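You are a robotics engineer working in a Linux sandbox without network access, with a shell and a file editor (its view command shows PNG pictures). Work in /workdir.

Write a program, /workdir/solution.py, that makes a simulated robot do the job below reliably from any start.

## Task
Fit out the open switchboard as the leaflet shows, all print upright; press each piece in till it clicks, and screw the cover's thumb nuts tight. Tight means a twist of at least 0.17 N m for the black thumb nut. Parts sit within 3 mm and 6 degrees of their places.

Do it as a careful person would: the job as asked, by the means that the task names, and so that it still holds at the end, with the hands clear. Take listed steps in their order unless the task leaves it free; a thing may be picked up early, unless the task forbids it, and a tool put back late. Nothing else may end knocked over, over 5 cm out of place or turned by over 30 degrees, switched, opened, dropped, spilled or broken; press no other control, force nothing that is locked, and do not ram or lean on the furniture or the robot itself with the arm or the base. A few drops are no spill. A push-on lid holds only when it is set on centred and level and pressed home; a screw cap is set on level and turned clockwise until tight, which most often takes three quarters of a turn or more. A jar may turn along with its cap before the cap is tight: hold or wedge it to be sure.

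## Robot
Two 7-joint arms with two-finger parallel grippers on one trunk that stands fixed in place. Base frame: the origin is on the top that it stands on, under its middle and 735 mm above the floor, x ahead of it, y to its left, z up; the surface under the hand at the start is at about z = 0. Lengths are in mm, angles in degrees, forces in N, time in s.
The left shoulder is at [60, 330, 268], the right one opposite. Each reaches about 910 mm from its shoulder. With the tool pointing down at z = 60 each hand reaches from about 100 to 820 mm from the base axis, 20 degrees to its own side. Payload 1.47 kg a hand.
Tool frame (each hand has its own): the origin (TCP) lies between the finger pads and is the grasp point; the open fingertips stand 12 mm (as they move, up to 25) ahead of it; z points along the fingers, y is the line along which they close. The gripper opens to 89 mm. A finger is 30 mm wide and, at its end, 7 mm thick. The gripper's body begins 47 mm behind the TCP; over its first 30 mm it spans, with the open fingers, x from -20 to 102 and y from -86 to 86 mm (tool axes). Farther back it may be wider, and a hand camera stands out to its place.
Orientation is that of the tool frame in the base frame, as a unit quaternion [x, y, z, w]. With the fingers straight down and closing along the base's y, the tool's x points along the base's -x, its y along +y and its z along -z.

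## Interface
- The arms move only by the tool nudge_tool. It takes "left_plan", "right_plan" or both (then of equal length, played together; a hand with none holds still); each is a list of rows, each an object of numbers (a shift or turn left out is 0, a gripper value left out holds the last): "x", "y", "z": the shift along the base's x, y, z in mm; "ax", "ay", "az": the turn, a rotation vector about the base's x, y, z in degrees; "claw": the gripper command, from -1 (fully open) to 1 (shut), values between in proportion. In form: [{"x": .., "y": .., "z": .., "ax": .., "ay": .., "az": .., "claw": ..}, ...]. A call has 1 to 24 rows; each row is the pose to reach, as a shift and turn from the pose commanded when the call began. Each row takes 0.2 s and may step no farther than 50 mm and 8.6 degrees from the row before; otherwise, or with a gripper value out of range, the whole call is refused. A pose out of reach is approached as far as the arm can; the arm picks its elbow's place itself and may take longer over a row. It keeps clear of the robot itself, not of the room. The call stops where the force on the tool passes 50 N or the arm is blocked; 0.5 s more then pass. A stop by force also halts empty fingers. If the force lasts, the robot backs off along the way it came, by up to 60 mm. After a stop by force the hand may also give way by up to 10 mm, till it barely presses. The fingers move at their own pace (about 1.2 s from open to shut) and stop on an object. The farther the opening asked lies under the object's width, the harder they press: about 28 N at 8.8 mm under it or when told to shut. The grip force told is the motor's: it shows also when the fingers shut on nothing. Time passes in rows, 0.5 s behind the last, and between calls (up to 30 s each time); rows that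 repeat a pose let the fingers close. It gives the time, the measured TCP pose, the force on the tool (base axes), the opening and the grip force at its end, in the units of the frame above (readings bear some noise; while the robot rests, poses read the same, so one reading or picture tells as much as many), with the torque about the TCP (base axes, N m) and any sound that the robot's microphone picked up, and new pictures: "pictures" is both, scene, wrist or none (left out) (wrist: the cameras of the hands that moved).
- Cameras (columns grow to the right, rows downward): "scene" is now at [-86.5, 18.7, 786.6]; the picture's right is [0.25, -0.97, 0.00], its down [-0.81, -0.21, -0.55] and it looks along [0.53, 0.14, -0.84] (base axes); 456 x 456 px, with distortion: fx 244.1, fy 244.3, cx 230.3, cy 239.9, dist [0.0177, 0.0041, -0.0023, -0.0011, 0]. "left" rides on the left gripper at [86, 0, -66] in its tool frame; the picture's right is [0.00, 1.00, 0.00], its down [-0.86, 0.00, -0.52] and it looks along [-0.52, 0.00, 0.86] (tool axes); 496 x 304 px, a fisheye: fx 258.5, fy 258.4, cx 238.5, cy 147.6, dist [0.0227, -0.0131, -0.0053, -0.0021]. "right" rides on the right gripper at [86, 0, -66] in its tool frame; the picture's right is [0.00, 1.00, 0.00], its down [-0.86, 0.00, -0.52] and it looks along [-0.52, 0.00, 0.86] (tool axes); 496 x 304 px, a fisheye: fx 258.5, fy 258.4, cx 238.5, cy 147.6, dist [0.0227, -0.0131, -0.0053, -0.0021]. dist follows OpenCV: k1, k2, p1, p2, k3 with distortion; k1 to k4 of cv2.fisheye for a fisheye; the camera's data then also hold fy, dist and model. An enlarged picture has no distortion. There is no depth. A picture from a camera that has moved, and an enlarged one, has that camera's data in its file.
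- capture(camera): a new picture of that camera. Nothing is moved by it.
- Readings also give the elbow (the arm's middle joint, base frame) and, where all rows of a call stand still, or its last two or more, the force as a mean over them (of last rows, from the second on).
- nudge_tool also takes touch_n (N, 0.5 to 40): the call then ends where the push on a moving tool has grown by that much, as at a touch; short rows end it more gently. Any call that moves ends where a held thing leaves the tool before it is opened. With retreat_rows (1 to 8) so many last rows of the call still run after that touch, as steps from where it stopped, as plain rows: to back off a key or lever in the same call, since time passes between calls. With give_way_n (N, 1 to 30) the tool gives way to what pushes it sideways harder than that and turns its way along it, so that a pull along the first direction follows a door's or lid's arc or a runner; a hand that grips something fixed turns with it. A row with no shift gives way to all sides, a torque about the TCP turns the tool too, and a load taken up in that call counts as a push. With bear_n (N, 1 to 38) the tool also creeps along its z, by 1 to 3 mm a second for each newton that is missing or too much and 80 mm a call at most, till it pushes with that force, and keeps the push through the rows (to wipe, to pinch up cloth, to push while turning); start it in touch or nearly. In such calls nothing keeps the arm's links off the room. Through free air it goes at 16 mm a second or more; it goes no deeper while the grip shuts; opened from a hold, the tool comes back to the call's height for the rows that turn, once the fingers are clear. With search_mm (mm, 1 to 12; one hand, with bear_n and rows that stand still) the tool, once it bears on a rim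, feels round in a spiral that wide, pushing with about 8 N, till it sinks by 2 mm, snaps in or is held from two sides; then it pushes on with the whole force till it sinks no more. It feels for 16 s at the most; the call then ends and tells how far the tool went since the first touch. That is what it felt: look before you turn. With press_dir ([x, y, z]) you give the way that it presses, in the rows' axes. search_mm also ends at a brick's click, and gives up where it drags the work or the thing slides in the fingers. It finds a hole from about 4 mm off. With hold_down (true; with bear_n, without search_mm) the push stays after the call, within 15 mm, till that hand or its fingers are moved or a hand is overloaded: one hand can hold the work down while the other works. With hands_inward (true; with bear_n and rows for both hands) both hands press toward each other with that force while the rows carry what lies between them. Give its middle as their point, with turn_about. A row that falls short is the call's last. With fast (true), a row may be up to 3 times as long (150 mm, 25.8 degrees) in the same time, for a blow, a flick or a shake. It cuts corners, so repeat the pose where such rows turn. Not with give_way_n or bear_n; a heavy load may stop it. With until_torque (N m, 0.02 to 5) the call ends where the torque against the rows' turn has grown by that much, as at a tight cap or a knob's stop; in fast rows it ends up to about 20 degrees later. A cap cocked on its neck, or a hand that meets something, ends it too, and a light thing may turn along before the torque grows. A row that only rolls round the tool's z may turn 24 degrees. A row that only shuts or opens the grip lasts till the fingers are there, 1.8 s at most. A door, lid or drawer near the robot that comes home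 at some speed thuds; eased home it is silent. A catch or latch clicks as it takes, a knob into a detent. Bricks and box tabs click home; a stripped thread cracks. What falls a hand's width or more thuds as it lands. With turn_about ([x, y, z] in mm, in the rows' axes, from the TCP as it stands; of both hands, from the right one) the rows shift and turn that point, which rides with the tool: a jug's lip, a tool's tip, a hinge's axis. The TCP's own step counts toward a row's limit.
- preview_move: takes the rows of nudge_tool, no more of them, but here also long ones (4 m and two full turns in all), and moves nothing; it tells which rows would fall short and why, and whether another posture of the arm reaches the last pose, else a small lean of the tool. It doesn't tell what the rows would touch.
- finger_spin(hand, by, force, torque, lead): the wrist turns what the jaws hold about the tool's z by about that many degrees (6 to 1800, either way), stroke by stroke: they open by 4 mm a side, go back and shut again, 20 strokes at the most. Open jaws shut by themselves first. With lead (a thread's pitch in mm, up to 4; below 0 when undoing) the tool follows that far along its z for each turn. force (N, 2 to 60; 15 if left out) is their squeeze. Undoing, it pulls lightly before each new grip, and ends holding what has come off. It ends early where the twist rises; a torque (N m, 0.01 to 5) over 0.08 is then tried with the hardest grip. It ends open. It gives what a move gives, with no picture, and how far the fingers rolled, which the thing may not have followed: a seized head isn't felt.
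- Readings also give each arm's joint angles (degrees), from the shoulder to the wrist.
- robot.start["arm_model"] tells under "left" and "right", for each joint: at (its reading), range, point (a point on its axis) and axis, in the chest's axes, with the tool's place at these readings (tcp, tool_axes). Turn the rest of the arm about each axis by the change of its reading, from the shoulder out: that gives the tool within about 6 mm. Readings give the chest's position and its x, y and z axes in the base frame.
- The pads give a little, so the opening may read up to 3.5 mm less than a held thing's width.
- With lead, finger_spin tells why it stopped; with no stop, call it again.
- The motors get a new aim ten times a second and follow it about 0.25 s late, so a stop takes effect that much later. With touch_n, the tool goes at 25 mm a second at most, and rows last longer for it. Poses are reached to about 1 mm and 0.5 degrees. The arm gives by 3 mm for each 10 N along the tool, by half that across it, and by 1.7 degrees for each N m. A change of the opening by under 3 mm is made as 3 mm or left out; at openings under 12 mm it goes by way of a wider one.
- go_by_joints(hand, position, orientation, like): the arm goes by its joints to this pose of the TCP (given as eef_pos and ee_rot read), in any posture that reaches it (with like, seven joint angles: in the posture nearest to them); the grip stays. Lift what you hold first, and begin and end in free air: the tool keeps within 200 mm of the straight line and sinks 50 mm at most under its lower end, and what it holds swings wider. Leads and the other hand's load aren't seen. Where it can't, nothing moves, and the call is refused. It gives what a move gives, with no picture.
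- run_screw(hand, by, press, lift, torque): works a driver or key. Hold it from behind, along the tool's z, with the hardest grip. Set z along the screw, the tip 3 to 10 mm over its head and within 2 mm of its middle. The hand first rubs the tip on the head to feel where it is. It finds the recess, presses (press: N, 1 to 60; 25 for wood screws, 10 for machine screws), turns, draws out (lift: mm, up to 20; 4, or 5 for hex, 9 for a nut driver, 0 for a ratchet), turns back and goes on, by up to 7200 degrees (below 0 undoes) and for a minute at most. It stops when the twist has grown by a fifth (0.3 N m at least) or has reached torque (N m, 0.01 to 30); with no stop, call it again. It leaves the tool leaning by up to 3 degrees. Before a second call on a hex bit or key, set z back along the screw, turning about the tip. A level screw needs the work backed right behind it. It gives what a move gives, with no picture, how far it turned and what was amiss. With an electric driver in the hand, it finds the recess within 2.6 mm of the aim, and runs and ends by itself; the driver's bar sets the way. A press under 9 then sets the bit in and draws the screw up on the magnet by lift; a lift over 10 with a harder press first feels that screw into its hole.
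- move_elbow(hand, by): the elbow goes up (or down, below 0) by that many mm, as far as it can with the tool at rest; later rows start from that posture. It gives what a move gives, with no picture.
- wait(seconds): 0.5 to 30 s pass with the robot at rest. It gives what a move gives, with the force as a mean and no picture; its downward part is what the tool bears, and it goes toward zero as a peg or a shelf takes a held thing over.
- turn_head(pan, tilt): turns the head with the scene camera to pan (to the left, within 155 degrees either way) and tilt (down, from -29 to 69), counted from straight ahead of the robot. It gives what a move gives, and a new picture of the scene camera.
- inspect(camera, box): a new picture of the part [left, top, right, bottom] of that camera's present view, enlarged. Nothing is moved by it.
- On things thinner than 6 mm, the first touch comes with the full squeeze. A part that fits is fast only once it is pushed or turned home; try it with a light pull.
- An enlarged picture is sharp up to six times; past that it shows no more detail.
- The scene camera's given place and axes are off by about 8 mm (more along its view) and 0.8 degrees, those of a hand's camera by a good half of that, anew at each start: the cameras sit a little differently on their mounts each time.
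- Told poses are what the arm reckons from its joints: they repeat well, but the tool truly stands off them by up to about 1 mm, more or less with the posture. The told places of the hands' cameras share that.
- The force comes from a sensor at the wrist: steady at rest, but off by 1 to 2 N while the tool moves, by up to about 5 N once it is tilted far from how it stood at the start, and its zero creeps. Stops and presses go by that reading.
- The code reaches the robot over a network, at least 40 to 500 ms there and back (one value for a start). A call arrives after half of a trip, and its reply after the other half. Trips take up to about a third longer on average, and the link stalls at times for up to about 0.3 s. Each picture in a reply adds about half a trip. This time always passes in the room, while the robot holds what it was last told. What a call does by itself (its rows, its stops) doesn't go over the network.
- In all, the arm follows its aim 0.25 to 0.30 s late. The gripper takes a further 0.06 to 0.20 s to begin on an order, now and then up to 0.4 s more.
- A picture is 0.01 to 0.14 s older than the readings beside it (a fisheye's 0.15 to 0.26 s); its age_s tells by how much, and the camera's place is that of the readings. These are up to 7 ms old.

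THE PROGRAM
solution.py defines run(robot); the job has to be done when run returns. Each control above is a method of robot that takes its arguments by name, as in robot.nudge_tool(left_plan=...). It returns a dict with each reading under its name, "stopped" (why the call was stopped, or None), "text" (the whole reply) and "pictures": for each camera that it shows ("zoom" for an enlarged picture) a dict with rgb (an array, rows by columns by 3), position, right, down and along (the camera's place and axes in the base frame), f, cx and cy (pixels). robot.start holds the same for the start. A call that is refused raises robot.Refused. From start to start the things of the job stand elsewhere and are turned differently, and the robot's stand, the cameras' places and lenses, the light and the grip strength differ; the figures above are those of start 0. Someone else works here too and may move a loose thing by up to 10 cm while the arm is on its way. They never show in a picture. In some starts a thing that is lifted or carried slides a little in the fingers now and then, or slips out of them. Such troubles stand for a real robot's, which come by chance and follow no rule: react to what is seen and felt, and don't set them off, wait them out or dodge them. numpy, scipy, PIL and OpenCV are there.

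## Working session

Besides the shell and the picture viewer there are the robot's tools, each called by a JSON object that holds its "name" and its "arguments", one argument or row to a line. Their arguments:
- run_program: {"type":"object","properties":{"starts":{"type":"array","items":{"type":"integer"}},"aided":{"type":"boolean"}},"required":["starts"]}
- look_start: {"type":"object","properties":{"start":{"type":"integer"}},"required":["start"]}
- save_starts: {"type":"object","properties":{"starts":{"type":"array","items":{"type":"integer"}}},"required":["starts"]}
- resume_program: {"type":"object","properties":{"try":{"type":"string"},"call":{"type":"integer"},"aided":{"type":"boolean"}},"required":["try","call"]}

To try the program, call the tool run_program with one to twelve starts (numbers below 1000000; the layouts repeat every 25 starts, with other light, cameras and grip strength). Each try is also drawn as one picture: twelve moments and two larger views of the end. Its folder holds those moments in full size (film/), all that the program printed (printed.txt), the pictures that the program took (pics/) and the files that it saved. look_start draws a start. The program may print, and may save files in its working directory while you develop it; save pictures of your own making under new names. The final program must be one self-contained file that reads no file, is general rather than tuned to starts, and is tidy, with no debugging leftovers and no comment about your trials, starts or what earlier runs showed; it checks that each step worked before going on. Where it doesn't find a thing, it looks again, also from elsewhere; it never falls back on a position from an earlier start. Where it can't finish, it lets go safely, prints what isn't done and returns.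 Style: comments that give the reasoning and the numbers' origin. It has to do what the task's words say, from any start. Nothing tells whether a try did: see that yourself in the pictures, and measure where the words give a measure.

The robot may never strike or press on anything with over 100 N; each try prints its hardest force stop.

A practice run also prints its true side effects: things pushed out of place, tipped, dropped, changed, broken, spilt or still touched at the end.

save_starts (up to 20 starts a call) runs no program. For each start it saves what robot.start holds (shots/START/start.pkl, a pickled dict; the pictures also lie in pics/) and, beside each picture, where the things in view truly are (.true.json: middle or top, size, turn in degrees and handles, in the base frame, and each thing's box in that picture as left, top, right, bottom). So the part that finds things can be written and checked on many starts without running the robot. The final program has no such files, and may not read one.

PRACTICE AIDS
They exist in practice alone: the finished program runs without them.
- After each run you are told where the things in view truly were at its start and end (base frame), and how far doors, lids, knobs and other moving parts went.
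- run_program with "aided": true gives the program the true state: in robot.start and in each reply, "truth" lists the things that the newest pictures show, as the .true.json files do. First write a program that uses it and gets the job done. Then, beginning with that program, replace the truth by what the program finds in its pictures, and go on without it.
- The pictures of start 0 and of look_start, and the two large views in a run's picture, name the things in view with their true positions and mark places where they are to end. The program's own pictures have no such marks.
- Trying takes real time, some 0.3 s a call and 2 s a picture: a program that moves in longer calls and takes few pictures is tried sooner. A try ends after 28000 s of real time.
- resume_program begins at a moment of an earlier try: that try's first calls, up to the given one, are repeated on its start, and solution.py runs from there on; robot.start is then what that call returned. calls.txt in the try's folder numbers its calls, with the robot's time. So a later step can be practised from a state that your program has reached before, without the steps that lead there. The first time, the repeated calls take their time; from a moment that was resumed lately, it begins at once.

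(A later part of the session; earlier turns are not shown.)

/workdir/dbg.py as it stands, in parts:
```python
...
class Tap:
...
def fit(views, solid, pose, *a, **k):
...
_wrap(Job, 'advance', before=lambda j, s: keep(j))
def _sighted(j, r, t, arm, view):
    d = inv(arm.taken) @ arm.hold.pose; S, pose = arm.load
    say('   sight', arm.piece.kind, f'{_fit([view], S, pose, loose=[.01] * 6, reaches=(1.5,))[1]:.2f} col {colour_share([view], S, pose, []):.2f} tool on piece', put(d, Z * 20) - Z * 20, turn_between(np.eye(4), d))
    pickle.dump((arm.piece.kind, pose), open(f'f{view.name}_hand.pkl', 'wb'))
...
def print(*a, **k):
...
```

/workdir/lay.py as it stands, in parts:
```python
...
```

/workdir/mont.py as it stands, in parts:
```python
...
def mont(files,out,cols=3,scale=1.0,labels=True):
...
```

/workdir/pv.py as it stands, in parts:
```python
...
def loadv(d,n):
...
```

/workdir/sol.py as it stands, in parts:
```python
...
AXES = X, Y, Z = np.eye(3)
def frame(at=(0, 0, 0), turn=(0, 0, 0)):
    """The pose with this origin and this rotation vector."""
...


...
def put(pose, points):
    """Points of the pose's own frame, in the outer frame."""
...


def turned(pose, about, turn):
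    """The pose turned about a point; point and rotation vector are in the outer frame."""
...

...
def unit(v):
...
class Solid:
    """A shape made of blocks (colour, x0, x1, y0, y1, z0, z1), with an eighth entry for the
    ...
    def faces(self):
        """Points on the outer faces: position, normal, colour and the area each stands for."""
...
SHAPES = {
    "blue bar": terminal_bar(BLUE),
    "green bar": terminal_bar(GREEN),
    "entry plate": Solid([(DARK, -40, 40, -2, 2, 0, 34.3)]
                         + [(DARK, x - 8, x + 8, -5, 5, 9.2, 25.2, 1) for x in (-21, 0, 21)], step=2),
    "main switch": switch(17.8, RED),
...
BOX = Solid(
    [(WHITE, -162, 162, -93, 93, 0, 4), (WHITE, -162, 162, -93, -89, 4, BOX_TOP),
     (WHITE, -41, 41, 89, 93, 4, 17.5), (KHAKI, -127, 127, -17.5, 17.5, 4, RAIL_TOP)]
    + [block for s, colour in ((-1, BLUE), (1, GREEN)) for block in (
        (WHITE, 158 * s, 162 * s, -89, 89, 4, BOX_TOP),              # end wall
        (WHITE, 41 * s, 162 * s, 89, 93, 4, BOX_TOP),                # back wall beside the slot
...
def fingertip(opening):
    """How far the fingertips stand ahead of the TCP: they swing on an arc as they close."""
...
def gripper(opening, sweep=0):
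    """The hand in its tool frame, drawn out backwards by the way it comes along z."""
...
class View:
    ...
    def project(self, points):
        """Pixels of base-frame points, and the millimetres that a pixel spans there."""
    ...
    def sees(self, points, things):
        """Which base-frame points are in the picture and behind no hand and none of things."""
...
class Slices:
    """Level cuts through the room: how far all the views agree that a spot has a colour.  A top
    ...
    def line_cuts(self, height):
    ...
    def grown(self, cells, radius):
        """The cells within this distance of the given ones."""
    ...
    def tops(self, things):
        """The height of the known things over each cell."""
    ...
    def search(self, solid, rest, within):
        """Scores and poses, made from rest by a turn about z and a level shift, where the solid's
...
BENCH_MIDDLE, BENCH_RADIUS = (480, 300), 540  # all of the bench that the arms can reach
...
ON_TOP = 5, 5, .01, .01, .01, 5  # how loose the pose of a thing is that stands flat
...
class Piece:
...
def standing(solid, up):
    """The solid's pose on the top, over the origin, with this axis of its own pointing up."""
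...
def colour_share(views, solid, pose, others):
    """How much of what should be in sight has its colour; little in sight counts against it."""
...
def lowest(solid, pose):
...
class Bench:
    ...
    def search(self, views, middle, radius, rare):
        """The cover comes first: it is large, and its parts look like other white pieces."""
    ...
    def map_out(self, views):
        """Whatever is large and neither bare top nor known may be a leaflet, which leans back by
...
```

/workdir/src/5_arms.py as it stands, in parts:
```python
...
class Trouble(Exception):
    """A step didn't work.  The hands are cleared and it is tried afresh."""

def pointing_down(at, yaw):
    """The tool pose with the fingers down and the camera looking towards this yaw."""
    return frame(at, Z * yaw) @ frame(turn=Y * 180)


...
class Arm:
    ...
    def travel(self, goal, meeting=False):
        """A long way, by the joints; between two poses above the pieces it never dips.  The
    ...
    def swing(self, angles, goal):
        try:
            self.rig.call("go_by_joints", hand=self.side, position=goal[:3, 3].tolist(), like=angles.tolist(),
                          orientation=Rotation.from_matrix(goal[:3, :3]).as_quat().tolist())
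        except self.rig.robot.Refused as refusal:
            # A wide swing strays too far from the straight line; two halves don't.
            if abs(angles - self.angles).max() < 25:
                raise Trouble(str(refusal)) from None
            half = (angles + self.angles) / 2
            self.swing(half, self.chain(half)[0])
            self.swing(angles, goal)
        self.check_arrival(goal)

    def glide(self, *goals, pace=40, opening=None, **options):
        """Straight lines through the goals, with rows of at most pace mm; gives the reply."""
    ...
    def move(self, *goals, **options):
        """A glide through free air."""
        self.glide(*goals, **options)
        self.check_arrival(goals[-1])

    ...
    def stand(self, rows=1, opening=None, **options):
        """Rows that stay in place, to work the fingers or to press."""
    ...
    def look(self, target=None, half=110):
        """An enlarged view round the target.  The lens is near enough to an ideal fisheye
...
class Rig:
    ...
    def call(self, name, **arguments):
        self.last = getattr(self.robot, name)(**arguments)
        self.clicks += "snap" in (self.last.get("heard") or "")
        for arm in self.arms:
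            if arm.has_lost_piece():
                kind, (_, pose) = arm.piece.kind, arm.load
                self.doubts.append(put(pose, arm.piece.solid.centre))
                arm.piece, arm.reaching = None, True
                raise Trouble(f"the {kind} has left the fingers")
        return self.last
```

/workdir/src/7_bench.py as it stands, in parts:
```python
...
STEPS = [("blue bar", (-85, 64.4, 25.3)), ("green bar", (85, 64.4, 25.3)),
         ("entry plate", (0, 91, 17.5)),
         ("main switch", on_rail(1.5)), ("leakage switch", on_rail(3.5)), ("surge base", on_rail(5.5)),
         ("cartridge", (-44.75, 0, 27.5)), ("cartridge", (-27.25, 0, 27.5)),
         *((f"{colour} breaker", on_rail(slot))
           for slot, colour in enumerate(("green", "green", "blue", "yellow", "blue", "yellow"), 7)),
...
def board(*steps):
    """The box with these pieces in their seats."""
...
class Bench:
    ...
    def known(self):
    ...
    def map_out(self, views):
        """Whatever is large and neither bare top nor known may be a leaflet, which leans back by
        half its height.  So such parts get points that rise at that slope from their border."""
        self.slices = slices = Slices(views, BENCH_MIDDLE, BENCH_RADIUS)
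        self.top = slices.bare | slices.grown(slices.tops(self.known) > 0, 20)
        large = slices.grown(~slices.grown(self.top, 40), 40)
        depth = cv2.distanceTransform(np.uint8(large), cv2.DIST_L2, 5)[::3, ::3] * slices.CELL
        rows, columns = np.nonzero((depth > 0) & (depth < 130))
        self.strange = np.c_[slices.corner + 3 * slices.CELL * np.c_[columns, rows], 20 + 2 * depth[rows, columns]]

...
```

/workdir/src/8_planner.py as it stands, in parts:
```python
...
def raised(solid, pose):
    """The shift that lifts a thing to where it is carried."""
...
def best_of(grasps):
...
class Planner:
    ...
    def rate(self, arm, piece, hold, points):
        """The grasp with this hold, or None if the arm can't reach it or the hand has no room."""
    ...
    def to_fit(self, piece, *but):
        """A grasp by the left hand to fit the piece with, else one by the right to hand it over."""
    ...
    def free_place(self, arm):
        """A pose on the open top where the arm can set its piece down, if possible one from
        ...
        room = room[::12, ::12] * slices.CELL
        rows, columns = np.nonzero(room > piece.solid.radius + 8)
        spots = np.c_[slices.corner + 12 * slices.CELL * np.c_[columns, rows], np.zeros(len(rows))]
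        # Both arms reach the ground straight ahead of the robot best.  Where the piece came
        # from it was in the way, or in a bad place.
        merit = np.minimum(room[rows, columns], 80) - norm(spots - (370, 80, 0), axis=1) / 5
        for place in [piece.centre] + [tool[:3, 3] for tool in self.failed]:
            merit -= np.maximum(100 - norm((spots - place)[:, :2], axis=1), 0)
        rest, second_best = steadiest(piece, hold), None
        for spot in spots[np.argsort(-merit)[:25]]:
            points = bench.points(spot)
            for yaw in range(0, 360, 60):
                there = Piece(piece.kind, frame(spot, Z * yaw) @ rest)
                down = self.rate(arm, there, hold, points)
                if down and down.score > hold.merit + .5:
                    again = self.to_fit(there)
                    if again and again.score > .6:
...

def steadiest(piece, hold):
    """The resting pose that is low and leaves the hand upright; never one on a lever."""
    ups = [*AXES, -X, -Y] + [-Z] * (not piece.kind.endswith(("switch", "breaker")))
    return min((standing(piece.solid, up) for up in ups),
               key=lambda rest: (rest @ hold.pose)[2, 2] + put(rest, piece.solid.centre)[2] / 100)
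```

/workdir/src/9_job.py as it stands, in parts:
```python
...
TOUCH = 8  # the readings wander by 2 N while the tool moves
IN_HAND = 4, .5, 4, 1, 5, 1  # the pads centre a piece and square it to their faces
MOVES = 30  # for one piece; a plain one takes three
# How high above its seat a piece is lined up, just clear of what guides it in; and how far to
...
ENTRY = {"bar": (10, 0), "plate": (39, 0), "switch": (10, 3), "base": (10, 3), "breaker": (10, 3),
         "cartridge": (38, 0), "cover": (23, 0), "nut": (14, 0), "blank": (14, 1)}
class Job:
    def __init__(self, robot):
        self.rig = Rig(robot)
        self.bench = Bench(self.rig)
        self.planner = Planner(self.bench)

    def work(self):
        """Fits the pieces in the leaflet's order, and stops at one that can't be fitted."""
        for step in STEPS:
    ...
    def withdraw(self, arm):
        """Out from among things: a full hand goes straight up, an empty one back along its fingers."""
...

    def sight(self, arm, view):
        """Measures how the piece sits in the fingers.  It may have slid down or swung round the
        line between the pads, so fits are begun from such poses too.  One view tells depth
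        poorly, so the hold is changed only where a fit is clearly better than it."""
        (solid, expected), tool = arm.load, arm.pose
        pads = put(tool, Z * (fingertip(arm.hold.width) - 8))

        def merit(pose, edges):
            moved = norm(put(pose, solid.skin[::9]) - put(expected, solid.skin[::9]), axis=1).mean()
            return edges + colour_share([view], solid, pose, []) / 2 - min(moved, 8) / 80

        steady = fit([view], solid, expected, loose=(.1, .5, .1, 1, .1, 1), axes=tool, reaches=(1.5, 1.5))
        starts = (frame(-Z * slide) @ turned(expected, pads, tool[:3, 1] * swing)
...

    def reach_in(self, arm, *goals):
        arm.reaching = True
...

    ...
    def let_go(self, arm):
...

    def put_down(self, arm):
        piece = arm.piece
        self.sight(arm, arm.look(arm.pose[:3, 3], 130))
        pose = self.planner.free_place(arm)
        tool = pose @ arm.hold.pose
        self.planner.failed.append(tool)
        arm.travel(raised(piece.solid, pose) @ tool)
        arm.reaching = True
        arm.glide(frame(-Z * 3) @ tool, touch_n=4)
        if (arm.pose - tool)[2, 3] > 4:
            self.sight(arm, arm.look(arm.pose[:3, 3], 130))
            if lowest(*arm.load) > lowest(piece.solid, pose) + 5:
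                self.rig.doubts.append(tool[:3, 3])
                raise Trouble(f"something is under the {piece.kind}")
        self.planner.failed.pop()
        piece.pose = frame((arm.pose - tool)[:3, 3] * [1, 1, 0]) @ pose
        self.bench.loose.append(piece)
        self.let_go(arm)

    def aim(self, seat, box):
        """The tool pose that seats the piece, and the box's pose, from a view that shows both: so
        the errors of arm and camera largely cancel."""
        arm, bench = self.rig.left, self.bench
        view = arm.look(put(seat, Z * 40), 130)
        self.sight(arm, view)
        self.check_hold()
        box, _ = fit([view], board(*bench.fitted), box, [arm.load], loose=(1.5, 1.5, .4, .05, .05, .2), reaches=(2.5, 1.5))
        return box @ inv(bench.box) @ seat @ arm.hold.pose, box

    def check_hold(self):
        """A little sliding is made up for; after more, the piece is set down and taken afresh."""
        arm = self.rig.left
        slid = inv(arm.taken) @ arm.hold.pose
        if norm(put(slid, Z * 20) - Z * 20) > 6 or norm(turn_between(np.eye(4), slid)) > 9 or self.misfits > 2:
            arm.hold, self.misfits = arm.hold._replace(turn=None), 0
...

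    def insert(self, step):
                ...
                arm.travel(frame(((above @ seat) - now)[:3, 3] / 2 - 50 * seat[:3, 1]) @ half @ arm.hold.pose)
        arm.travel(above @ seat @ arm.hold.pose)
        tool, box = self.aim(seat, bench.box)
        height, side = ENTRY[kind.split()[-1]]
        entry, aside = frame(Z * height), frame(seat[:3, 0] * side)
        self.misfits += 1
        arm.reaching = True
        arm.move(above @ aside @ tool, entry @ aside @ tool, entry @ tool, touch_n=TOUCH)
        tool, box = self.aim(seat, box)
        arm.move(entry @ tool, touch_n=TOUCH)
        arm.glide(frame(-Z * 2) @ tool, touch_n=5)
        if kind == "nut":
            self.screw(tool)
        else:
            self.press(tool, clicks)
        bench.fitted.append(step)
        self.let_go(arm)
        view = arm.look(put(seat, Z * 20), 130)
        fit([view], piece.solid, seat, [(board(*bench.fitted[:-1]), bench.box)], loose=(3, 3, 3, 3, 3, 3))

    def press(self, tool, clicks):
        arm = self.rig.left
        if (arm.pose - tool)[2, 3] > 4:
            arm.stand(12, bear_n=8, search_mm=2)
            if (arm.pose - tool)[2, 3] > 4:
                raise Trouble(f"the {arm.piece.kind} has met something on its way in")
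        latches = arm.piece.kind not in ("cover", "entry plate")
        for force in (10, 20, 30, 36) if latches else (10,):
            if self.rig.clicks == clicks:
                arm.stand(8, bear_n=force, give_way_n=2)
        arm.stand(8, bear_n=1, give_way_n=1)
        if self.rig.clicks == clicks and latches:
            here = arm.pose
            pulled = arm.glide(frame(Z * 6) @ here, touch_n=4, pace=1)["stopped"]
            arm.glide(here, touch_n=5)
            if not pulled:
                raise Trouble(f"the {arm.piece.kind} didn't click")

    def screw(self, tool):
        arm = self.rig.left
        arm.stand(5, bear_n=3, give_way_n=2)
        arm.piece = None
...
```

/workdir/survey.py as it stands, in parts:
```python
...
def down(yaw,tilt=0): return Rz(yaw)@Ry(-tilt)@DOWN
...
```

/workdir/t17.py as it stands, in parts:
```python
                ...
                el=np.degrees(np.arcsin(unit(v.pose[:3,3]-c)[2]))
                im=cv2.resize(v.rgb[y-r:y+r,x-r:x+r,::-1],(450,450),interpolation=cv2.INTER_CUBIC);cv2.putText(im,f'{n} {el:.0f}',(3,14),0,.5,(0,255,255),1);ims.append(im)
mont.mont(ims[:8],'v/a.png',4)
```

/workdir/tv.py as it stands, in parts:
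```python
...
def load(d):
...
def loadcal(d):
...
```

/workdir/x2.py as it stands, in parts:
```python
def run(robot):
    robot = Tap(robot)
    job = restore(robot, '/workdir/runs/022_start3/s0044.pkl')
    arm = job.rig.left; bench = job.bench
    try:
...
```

```bash
cd /workdir && cat > ed.py <<'E'
def sub(f,a,b):
    s=open(f).read(); assert s.count(a)==1,(f,a,s.count(a)); open(f,'w').write(s.replace(a,b))
def between(f,a,b,new):
    s=open(f).read(); i=s.index(a); j=s.index(b,i) if b else len(s); open(f,'w').write(s[:i]+new+s[j:])
E
python3 - <<'E'
from ed import *
J='src/9_job.py'
between(J,'    def sight(','    def reach_in','''    def sight(self, arm, view, widely=True):
        """Measures how the piece sits in the fingers.  It may have slid down or swung round the
        line between the pads, so fits are begun from such poses too.  One view tells depth
        poorly, so they count only where they are clearly better."""
        (solid, expected), tool = arm.load, arm.pose
        pads = put(tool, Z * (fingertip(arm.hold.width) - 8))
        fits = [fit([view], solid, expected, loose=STEADY, axes=tool, reaches=(3, 2, 1.5))]
        for swing, slide in itertools.product((0, -12, 12, -24, 24), (0, 8)) if widely else ():
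            start = frame(-Z * slide) @ turned(expected, pads, tool[:3, 1] * swing)
            fits.append(fit([view], solid, start, loose=SLID, axes=tool))
        merits = [edges + colour_share([view], solid, pose, []) / 2 - .1 * (k > 0) for k, (pose, edges) in enumerate(fits)]
        pose, edges = fits[np.argmax(merits)]
        if edges > .4:
            arm.hold = arm.hold._replace(pose=inv(pose) @ tool)

''')
sub(J,'''IN_HAND = 4, .5, 4, 1, 5, 1  # the pads centre a piece and square it to their faces''',
'''# How loose a piece's pose is in the tool frame: the pads centre it and square it to their faces.
STEADY, SLID = (2, .5, 2, 1, 1.5, 1), (4, .5, 4, 1, 5, 1)''')
between(J,'    def put_down(','    def check_hold','''    def put_down(self, arm):
        """Lowers the piece on a free spot till it touches.  An early touch means that it has slid
        or that something is in the way; twice running, it is the former."""
        piece = arm.piece
        self.sight(arm, arm.look(arm.pose[:3, 3], 130))
        pose = self.planner.free_place(arm)
        tool = pose @ arm.hold.pose
        self.planner.failed.append(tool)
        arm.travel(raised(piece.solid, pose) @ tool)
        arm.reaching = True
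        arm.glide(frame(-Z * 3) @ tool, touch_n=4)
        early = (arm.pose - tool)[2, 3]
        if early > 8:
            self.rig.doubts.append(tool[:3, 3])
            self.stumbled = not self.stumbled
            if self.stumbled:
                raise Trouble(f"the {piece.kind} touches {early:.0f} mm above the top")
        self.stumbled = False
        self.planner.failed.pop()
        piece.pose = frame((arm.pose - tool)[:3, 3] * [1, 1, 0]) @ pose
        self.bench.loose.append(piece)
        self.let_go(arm)

    def aim(self, seat, box, widely):
        """The tool pose that seats the piece, and the box's pose, from a view that shows both: so
        the errors of arm and camera largely cancel."""
        arm, bench = self.rig.left, self.bench
        view = arm.look(put(seat, Z * 40), 130)
        self.sight(arm, view, widely)
        self.check_hold()
        box, _ = fit([view], board(*bench.fitted), box, [arm.load], (1.5, 1.5, .4, .05, .05, .2), reaches=(2.5, 1.5))
        return box @ inv(bench.box) @ seat @ arm.hold.pose, box

''')
between(J,'''        arm.travel(above @ seat @ arm.hold.pose)''',None,'''        arm.travel(above @ seat @ arm.hold.pose)
        tool, box = self.aim(seat, bench.box, widely=True)
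        height, side = ENTRY[kind.split()[-1]]
        entry, aside = frame(Z * height), frame(seat[:3, 0] * side)
        self.misfits += 1
        arm.reaching = True
        # Short moves end up to 1.5 mm off and long ones 0.5, so the last look is from a little higher.
        arm.move(above @ aside @ tool, frame(Z * 12) @ entry @ aside @ tool, touch_n=TOUCH)
        tool, box = self.aim(seat, box, widely=False)
        arm.glide(frame(Z * 6) @ entry @ aside @ tool, entry @ tool, frame(-Z * 2) @ tool, touch_n=5)
        if kind == "nut":
            self.screw(tool)
        else:
            self.press(tool, clicks)
        self.let_go(arm)
        if self.rig.clicks == clicks and not self.is_home(step):
            self.rig.doubts.append(seat[:3, 3])
            raise Trouble(f"the {kind} isn't seen in its seat")
        bench.fitted.append(step)

    def press(self, tool, clicks):
        """Feels the piece into its seat and presses harder by steps till it clicks.  The hand
        gives way sideways, or the seat's guides would load it with some 15 N."""
        arm = self.rig.left
        kind = arm.piece.kind
        for width in (2, 4):
            if 4 < (arm.pose - tool)[2, 3] < ENTRY[kind.split()[-1]][0] + 2:
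                arm.stand(12, bear_n=8, search_mm=width)
        if (arm.pose - tool)[2, 3] > 4:
            raise Trouble(f"the {kind} has met something on its way in")
        latches = kind not in ("cover", "entry plate")
        for force in (10, 20, 30, 36) if latches else (10,):
            if self.rig.clicks == clicks:
                arm.stand(8, bear_n=force, give_way_n=2)
        arm.stand(8, bear_n=1, give_way_n=1)
        if latches and self.rig.clicks == clicks:  # the click may have gone unheard: a light pull tells
            here = arm.pose
            held = arm.glide(frame(Z * 6) @ here, touch_n=4, pace=1)["stopped"]
            arm.glide(here, touch_n=5)
            if not held:
                raise Trouble(f"the {kind} didn't click")

    def screw(self, tool):
        """The thread is M6, and the nut is down after six turns; a call makes two and a half."""
        arm = self.rig.left
        if (arm.pose - tool)[2, 3] > 9:  # on the stud's tip it is 10.4 above its seat, and drops on by 4
            arm.stand(12, bear_n=5, search_mm=3)
        if not 3 < (arm.pose - tool)[2, 3] < 9:
            raise Trouble("the nut has missed its stud")
        arm.stand(5, bear_n=3, give_way_n=2)
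        arm.piece = None
        for _ in range(5):
            stopped = self.rig.call("finger_spin", hand="left", by=1080, force=20, torque=TIGHT, lead=1)["stopped"]
            if "twist" in (stopped or ""):
                return
        self.rig.doubts.append(tool[:3, 3])
        raise Trouble("the nut doesn't get tight")

    def is_home(self, step):
        """Whether a picture shows the piece in its seat.  Its guides fix it sideways, so one view
        tells its height."""
        solid, seat = SHAPES[step[0]], self.bench.seat(step[0])
        view = self.rig.left.look(put(seat, solid.centre), 130)
        pose, edges = fit([view], solid, seat, self.bench.known[:1], (.4, .4, 3, .5, .5, .5))
        return edges > .5 and (pose - seat)[2, 3] < 3

    def finish(self):
        """Sets down whatever is still held and takes the hands clear."""
        for _ in range(3):
            for arm in self.rig.arms:
                try:
                    self.withdraw(arm)
                    if arm.piece:
                        self.put_down(arm)
                except Trouble as trouble:
                    print(f"While clearing up: {trouble}.")


def run(robot):
    job = Job(robot)
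    job.work()
    job.finish()
    left = [kind for kind, at in STEPS if (kind, at) not in job.bench.fitted]
    print("Not fitted: " + ", ".join(left) + "." if left else "The switchboard is complete.")
''')
sub(J,'MOVES = 30','TIGHT = .26  # N m: half as much again as the task asks for\nMOVES = 30')
sub(J,'''        self.planner = Planner(self.bench)
''','''        self.planner = Planner(self.bench)
        self.surveys = self.misfits = 0  # for the piece in turn
        self.stumbled = False  # whether the last try to set a piece down ended too high
''')
A='src/5_arms.py'
sub(A,'''        """A glide through free air."""
        self.glide(*goals, **options)
''','''        """A glide through free air.  After a press the commanded pose may stand some millimetres
        off the true one, and so does the end of the next move; a second one mends that."""
        if not self.glide(*goals, **options)["stopped"] and norm((self.pose - goals[-1])[:3, 3]) > 3:
            self.glide(goals[-1], **options)
''')
sub(A,'''        except self.rig.robot.Refused as refusal:
            # A wide swing strays too far from the straight line; two halves don't.
            if abs(angles - self.angles).max() < 25:
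                raise Trouble(str(refusal)) from None
''','''        except Refusal:
            # A wide swing strays too far from the straight line; two halves don't.
            if abs(angles - self.angles).max() < 25:
                raise
''')
sub(A,'''def pointing_down(''','''class Refusal(Trouble):
    """The robot has refused a call, and nothing has moved."""


def pointing_down(''')
sub(A,'''        self.last = getattr(self.robot, name)(**arguments)
''','''        try:
            self.last = getattr(self.robot, name)(**arguments)
        except self.robot.Refused as refusal:
            raise Refusal(str(refusal)) from None
''')
B='src/7_bench.py'
sub(B,'''        self.top = slices.bare | slices.grown(slices.tops(self.known) > 0, 20)
        large = slices.grown(~slices.grown(self.top, 40), 40)
''','''        taken = slices.grown(slices.tops(self.known) > 0, 20)
        large = slices.grown(~slices.grown(slices.bare | taken, 40), 40)
        # A wooden rack has the top's own colour, and shows only by its edges.
        edges = np.max([slices.line_cuts(height).max(0) for height in (6, 12, 18, 24)], 0) > .75
        self.top = taken | slices.bare & (cv2.morphologyEx(np.uint8(edges), cv2.MORPH_OPEN, np.ones((3, 3))) == 0)
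''')
P='src/8_planner.py'
between(P,'        rest, second_best = steadiest','def steadiest','''        rest, fallbacks = steadiest(piece, hold), []
        for rank, spot in enumerate(spots[np.argsort(-merit)]):
            if rank > 25 and fallbacks:
                break
            points = bench.points(spot)
            for yaw in range(0, 360, 60):
                there = Piece(piece.kind, frame(spot, Z * yaw) @ rest)
                if down := self.rate(arm, there, hold, points):
                    again = down.score > hold.merit + .5 and self.to_fit(there)
                    if again and again.score > .6:
                        return there.pose
                    fallbacks.append(down._replace(score=down.score - rank / 50))
        if not fallbacks:
            raise Trouble(f"there is no place to set the {piece.kind} down")
        return best_of(fallbacks).piece.pose


''')
between(P,'def steadiest',None,'''def steadiest(piece, hold):
    """The resting pose that is low and leaves the hand upright; never one on a lever.  Where the
    fingertips would touch first, it is raised by that much."""
    ups = [*AXES, -X, -Y] + [-Z] * (not piece.kind.endswith(("switch", "breaker")))
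    rest = min((standing(piece.solid, up) for up in ups),
               key=lambda rest: (rest @ hold.pose)[2, 2] + put(rest, piece.solid.centre)[2] / 100)
    return frame(Z * max(1 - lowest(gripper(round(hold.width)), rest @ hold.pose), 0)) @ rest
''')
sub('dbg.py','def _sighted(j, r, t, arm, view):','def _sighted(j, r, t, arm, view, *a):')
E
cat > x1.py <<'E'
def run(robot):
    robot = Tap(robot)
    job = Job(robot)
    try: job.work(); job.finish()
    except Exception: traceback.print_exc(file=sys.stdout)
    print('~' * 2100); print('fitted', len(job.bench.fitted))
E
./build.sh x1.py; python3 t14.py 1 6
```

```text
== 1 15s MOVE blue bar l s1.3 [698. 231.]->[492.  83.] 0s; MOVE green breaker r s2.0 [261. 227.]->[324.   0.] 1s; MOVE blank l s2.0 [644. 286.]->[336.   0.] 2s
== 6 11s MOVE green bar l s1.3 [565. 222.]->[333. 187.] 0s; cartridge r s0.6 0s; MOVE green breaker r s2.0 [263. 251.]->[132. 144.] 0s; MOVE green breaker r s2.0 [132. 144.]->[132. 144.] 0s; MOVE green breaker r s2.0 [132. 144.]->[132. 144.] 0s; MOVE green breaker r s2.0 [132. 144.]->[132. 144.] 0s; MOVE green breaker r s2.0 [132. 144.]->[132. 144.] 0s; MOVE yellow breaker r s1.7 [306. 335.]->[444.  24.] 1s; MOVE nut l s1.4 [710. 417.]->[444.  24.] 1s; MOVE blank l s1.1 [501. 160.]->[456.  24.] 4s; MOVE blank l s0.2 [629. 547.]->[438.  34.] 2s
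```

```bash
cd /workdir && cat > t18.py <<'E'
from tv import *
class R: pass
ims=[]
for s in (1,3,8,6,11,7):
    rb=R(); rb.start=pickle.load(open(f'shots/{s}/start.pkl','rb'))
    job=Job(rb); b=job.bench
    V,c,b.box=loadcal(f'runs/012_start{s}')
    b.loose=[Piece(k,p) for k,p in pickle.load(open(f'v/found{s}.pkl','rb'))]
    b.map_out(V);sl=b.slices
    tops=sl.tops(b.known)
    im=np.zeros(tops.shape+(3,),np.uint8)
    im[sl.bare]=(0,0,255);im[b.top]=(200,200,200);im[tops>0]=(0,90,0)
    ims.append(cv2.resize(im[::-1][60:480,40:520],None,fx=1.3,fy=1.3))
mont.mont(ims,'v/a.png',3)
E
python3 t18.py
```

```text
(no output)
```

View /workdir/v/a.png

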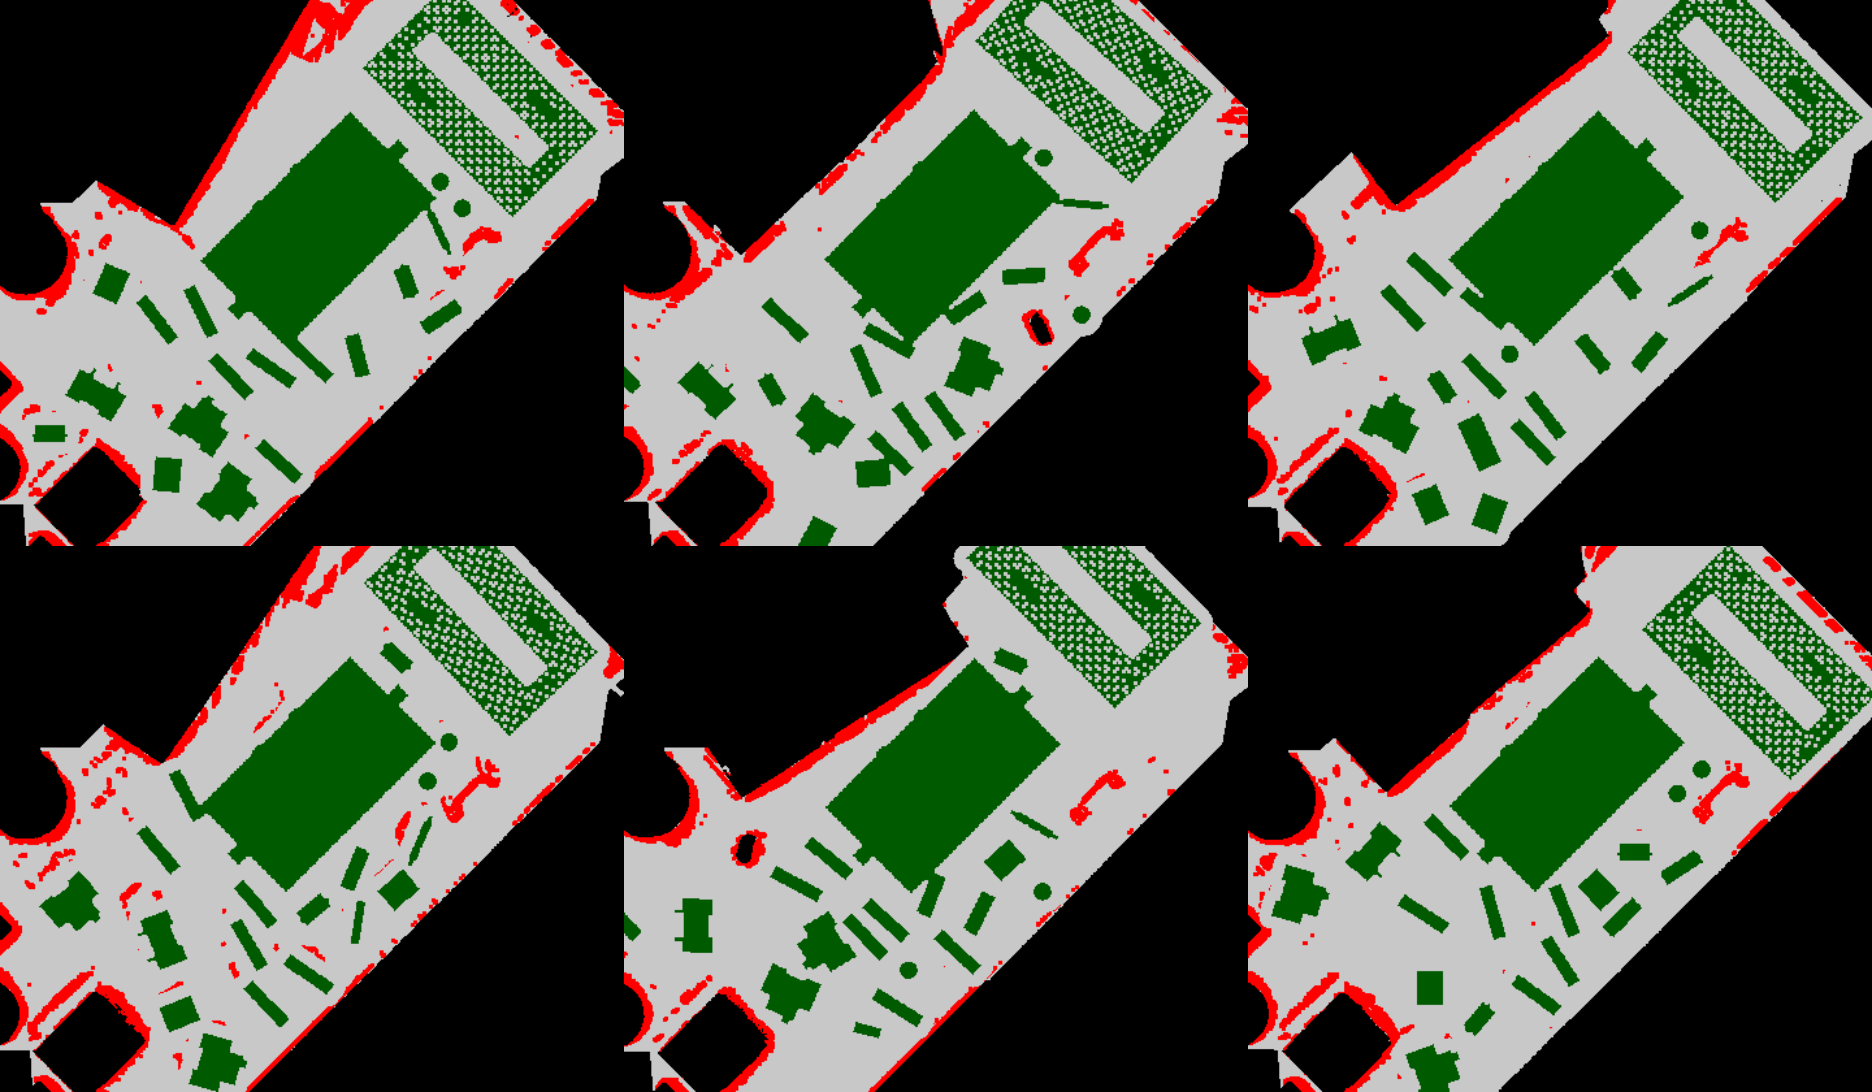

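```bash
cd /workdir && cat > t19.py <<'E'
from pv import *
ims=[]
d='runs/022_start3'
ns=sorted(int(f[-8:-4]) for f in glob.glob(d+'/v*.pkl'))
c=np.array([748,335,10.])
for n in ns:
    v=loadv(d,n);q,s=v.project([c]);x,y=q[0].astype(int);r=int(65/s[0])
    if r<x<496-r and r<y<496-r and s[0]<.85 and v.sees(c[None],[])[0]:
        el=np.degrees(np.arcsin(unit(v.pose[:3,3]-c)[2]))
        im=cv2.resize(v.rgb[y-r:y+r,x-r:x+r,::-1],(480,480),interpolation=cv2.INTER_CUBIC);cv2.putText(im,f'{n} {el:.0f}',(3,14),0,.5,(0,255,255),1);ims.append(im)
mont.mont(ims[:8],'v/a.png',4)
E
python3 t19.py
```

```text
(no output)
```

View /workdir/v/a.png

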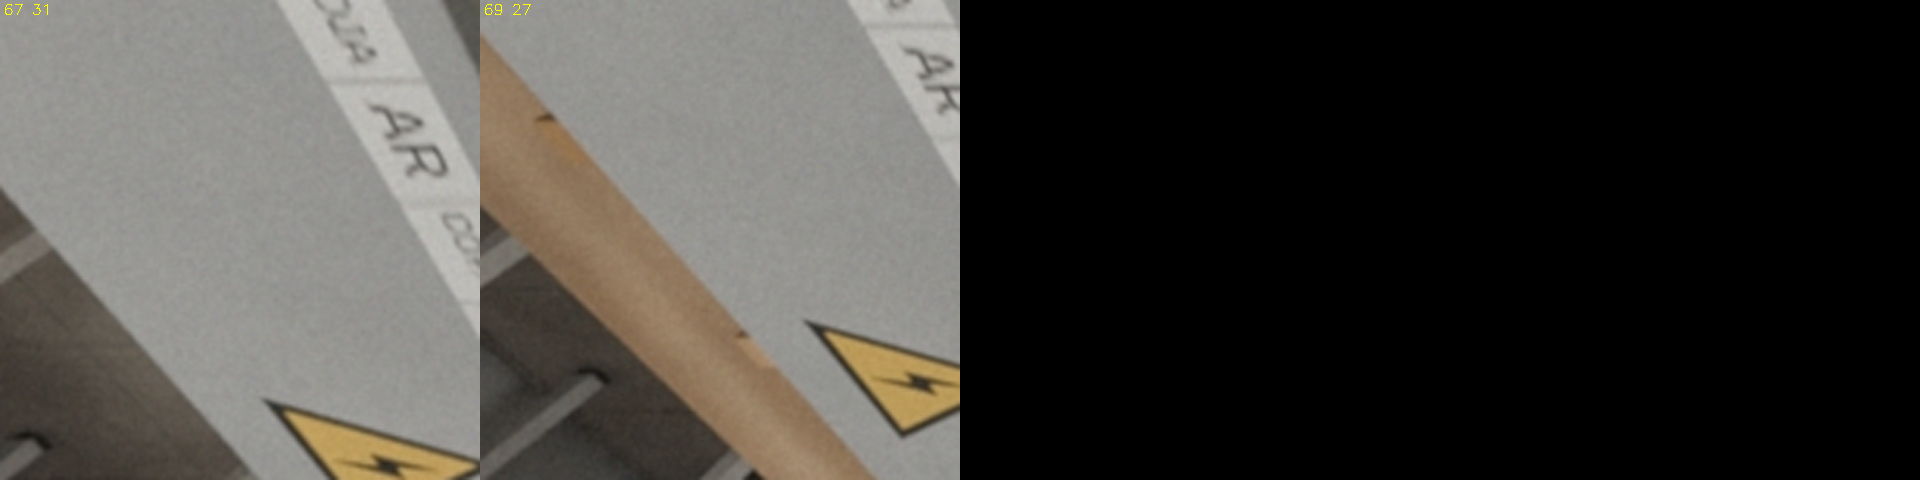

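```bash
cd /workdir && sed -i 's/s\[0\]<.85/s[0]<1.1 and n<45/' t19.py && python3 t19.py
```

```text
(no output)
```

View /workdir/v/a.png

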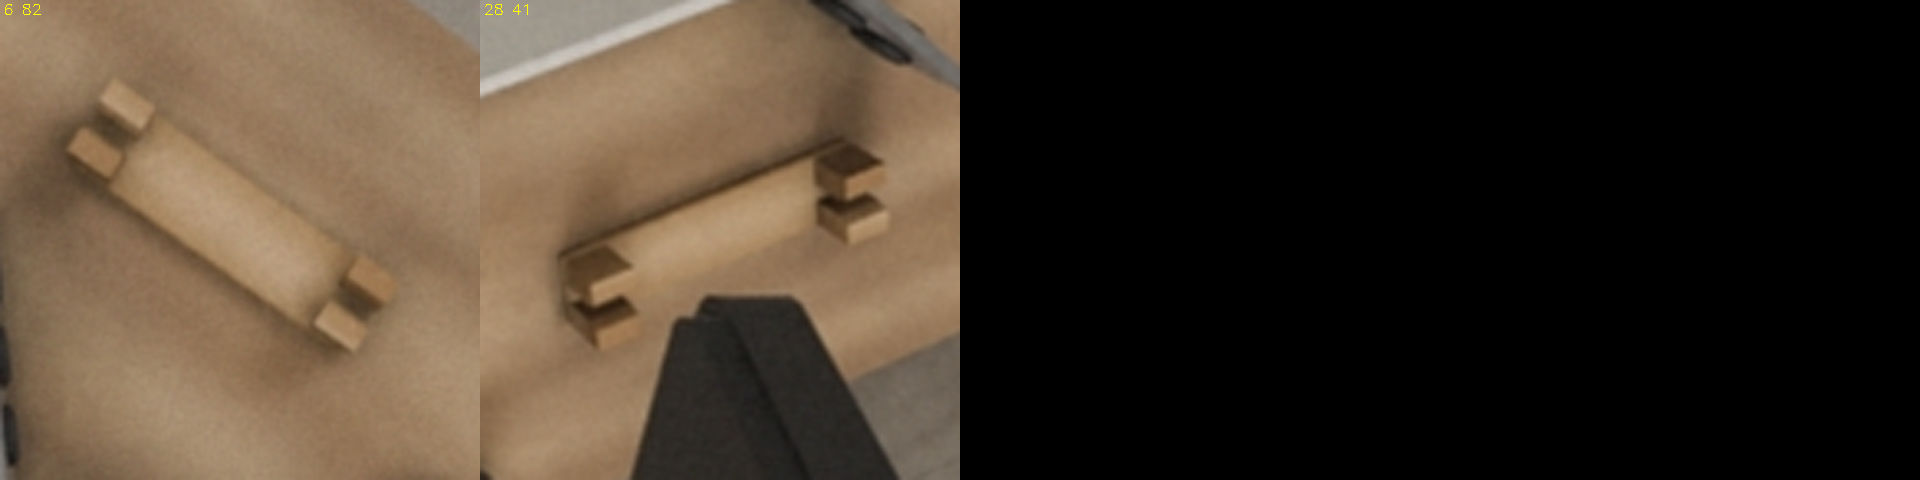

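```bash
cd /workdir && cat > t19.py <<'E'
from pv import *
from tv import *
def rack(L=46,W=12,b=4,H=18,px=34,py=3): return Solid([(WOOD,-L,L,-W,W,0,b)]+[(WOOD,px*s,L*s,py*t,W*t,b,H) for s in (-1,1) for t in (-1,1)],step=2)
d='runs/022_start3'
V=[loadv(d,n) for n in (2,4,6,8,26,28,30,32,35,37,39) if glob.glob(f'{d}/v{n:04d}.pkl')]
ref=pickle.load(open(d+'/s0039.pkl','rb'))['cams']
for v in V: vars(v.camera).update(ref[0 if v.side=='left' else 1])
P=dict(L=46,W=12,b=4,H=18,px=34,py=3)
sl=Slices(V,(748,335),100)
r=sl.search(rack(),np.eye(4),np.ones((100,100),bool));print([(round(s,2),p[:2,3]) for s,p in r])
pose=r[0][1]
for it in range(2):
  for k in P:
    res=[]
    for dd in (-3,-2,-1,0,1,2,3):
        Q=dict(P);Q[k]+=dd
        if Q[k]>0: res.append((fit(V,rack(**Q),pose,loose=ON_TOP)[1],Q[k]))
    P[k]=max(res)[1]
print(P,max(res))
class R: pass
S=rack(**P)
for s in range(12):
    V,c,box=loadcal(f'runs/012_start{s}')
    known=[(BOX,box)]+[(SHAPES[k],p) for k,p in pickle.load(open(f'v/found{s}.pkl','rb'))]
    t=time.time();sl=Slices(V,BENCH_MIDDLE,BENCH_RADIUS)
    r=sl.search(S,np.eye(4),sl.bare&(sl.tops(known)==0))
    out=[]
    for sc,p in r[:5]:
        q,e=fit(V,S,p,known,ON_TOP);out.append(f'{sc:.2f} {q[:2,3].round()} e{e:.2f} c{colour_share(V,S,q,known):.2f}')
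    print(s,len(r),f'{time.time()-t:.1f}s',out)
E
python3 t19.py
```

```text
[(np.float32(0.45), array([804.51, 301.79])), (np.float32(0.43), array([774.51, 271.79])), (np.float32(0.4), array([822.27, 321.65])), (np.float32(0.39), array([676.73, 244.08])), (np.float32(0.38), array([773.53, 270.23])), (np.float32(0.37), array([797.53, 294.23])), (np.float32(0.37), array([681.32, 243.91])), (np.float32(0.36), array([821.77, 322.38])), (np.float32(0.36), array([747.01, 334.  ])), (np.float32(0.36), array([746.51, 331.79])), (np.float32(0.35), array([710.41, 262.95])), (np.float32(0.34), array([828.58, 349.17])), (np.float32(0.34), array([754.27, 251.65])), (np.float32(0.33), array([820.51, 359.79])), (np.float32(0.33), array([738.45, 247.87])), (np.float32(0.3), array([655.12, 274.48])), (np.float32(0.29), array([729.53, 356.23])), (np.float32(0.29), array([749.01, 270.  ]))]
{'L': 42, 'W': 11, 'b': 4, 'H': 16, 'px': 35, 'py': 2} (np.float64(0.17300206961773457), 2)
0 219 2.2s ['0.53 [ 124. -126.] e0.27 c0.91', '0.53 [ 106. -107.] e0.29 c0.90', '0.53 [257. 444.] e0.20 c0.85', '0.53 [234. 426.] e0.13 c0.92', '0.52 [ 128. -129.] e0.28 c0.92']
1 250 1.9s ['0.51 [ 105. -108.] e0.25 c0.95', '0.51 [ 127. -130.] e0.24 c0.95', '0.49 [ 7. 78.] e0.19 c0.82', '0.49 [ 126. -129.] e0.23 c0.95', '0.48 [760. 416.] e0.24 c0.92']
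2 259 2.0s ['0.54 [ 111. -112.] e0.30 c0.94', '0.53 [ 121. -122.] e0.30 c0.94', '0.52 [780. 729.] e0.29 c0.87', '0.52 [780. 729.] e0.29 c0.87', '0.51 [ 97. -97.] e0.32 c0.91']
3 235 1.8s ['0.56 [882. 628.] e0.30 c0.88', '0.55 [898. 612.] e0.24 c0.86', '0.54 [903. 608.] e0.21 c0.86', '0.54 [868. 641.] e0.27 c0.90', '0.54 [ 127. -128.] e0.29 c0.92']
4 282 1.9s ['0.54 [ 122. -122.] e0.29 c0.92', '0.54 [731. 779.] e0.26 c0.88', '0.53 [ 107. -105.] e0.33 c0.90', '0.52 [739. 772.] e0.28 c0.88', '0.51 [ 107. -105.] e0.33 c0.90']
5 293 1.9s ['0.55 [900. 610.] e0.21 c0.76', '0.54 [ 115. -121.] e0.26 c0.94', '0.53 [869. 639.] e0.28 c0.84', '0.53 [870. 638.] e0.29 c0.86', '0.52 [897. 612.] e0.25 c0.77']
6 287 1.9s ['0.56 [901. 605.] e0.23 c0.84', '0.56 [919. 586.] e0.25 c0.86', '0.55 [896. 610.] e0.22 c0.83', '0.54 [ 118. -121.] e0.26 c0.94', '0.54 [924. 581.] e0.23 c0.88']
7 236 1.9s ['0.60 [885. 377.] e0.18 c0.92', '0.60 [893. 384.] e0.18 c0.91', '0.59 [903. 393.] e0.21 c0.91', '0.54 [911. 401.] e0.26 c0.90', '0.54 [874. 367.] e0.13 c0.91']
8 233 1.8s ['0.53 [ 112. -114.] e0.24 c0.95', '0.51 [ 126. -128.] e0.23 c0.94', '0.49 [ 112. -113.] e0.23 c0.95', '0.49 [ 126. -129.] e0.22 c0.94', '0.48 [ 8. 81.] e0.18 c0.87']
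9 265 1.8s ['0.54 [ 117. -120.] e0.26 c0.95', '0.52 [ 114. -116.] e0.27 c0.95', '0.51 [  99. -102.] e0.29 c0.93', '0.50 [191. 371.] e0.24 c0.67', '0.49 [818. 530.] e0.18 c0.90']
10 251 1.8s ['0.53 [ 113. -114.] e0.28 c0.94', '0.52 [ 124. -126.] e0.24 c0.93', '0.51 [ 97. -98.] e0.33 c0.92', '0.51 [902. 615.] e0.17 c0.77', '0.50 [936. 580.] e0.21 c0.78']
11 249 1.7s ['0.54 [ 106. -110.] e0.28 c0.93', '0.52 [ 127. -131.] e0.25 c0.93', '0.51 [ 124. -128.] e0.26 c0.92', '0.50 [ 8. 81.] e0.20 c0.85', '0.49 [208. -99.] e0.27 c0.95']
```

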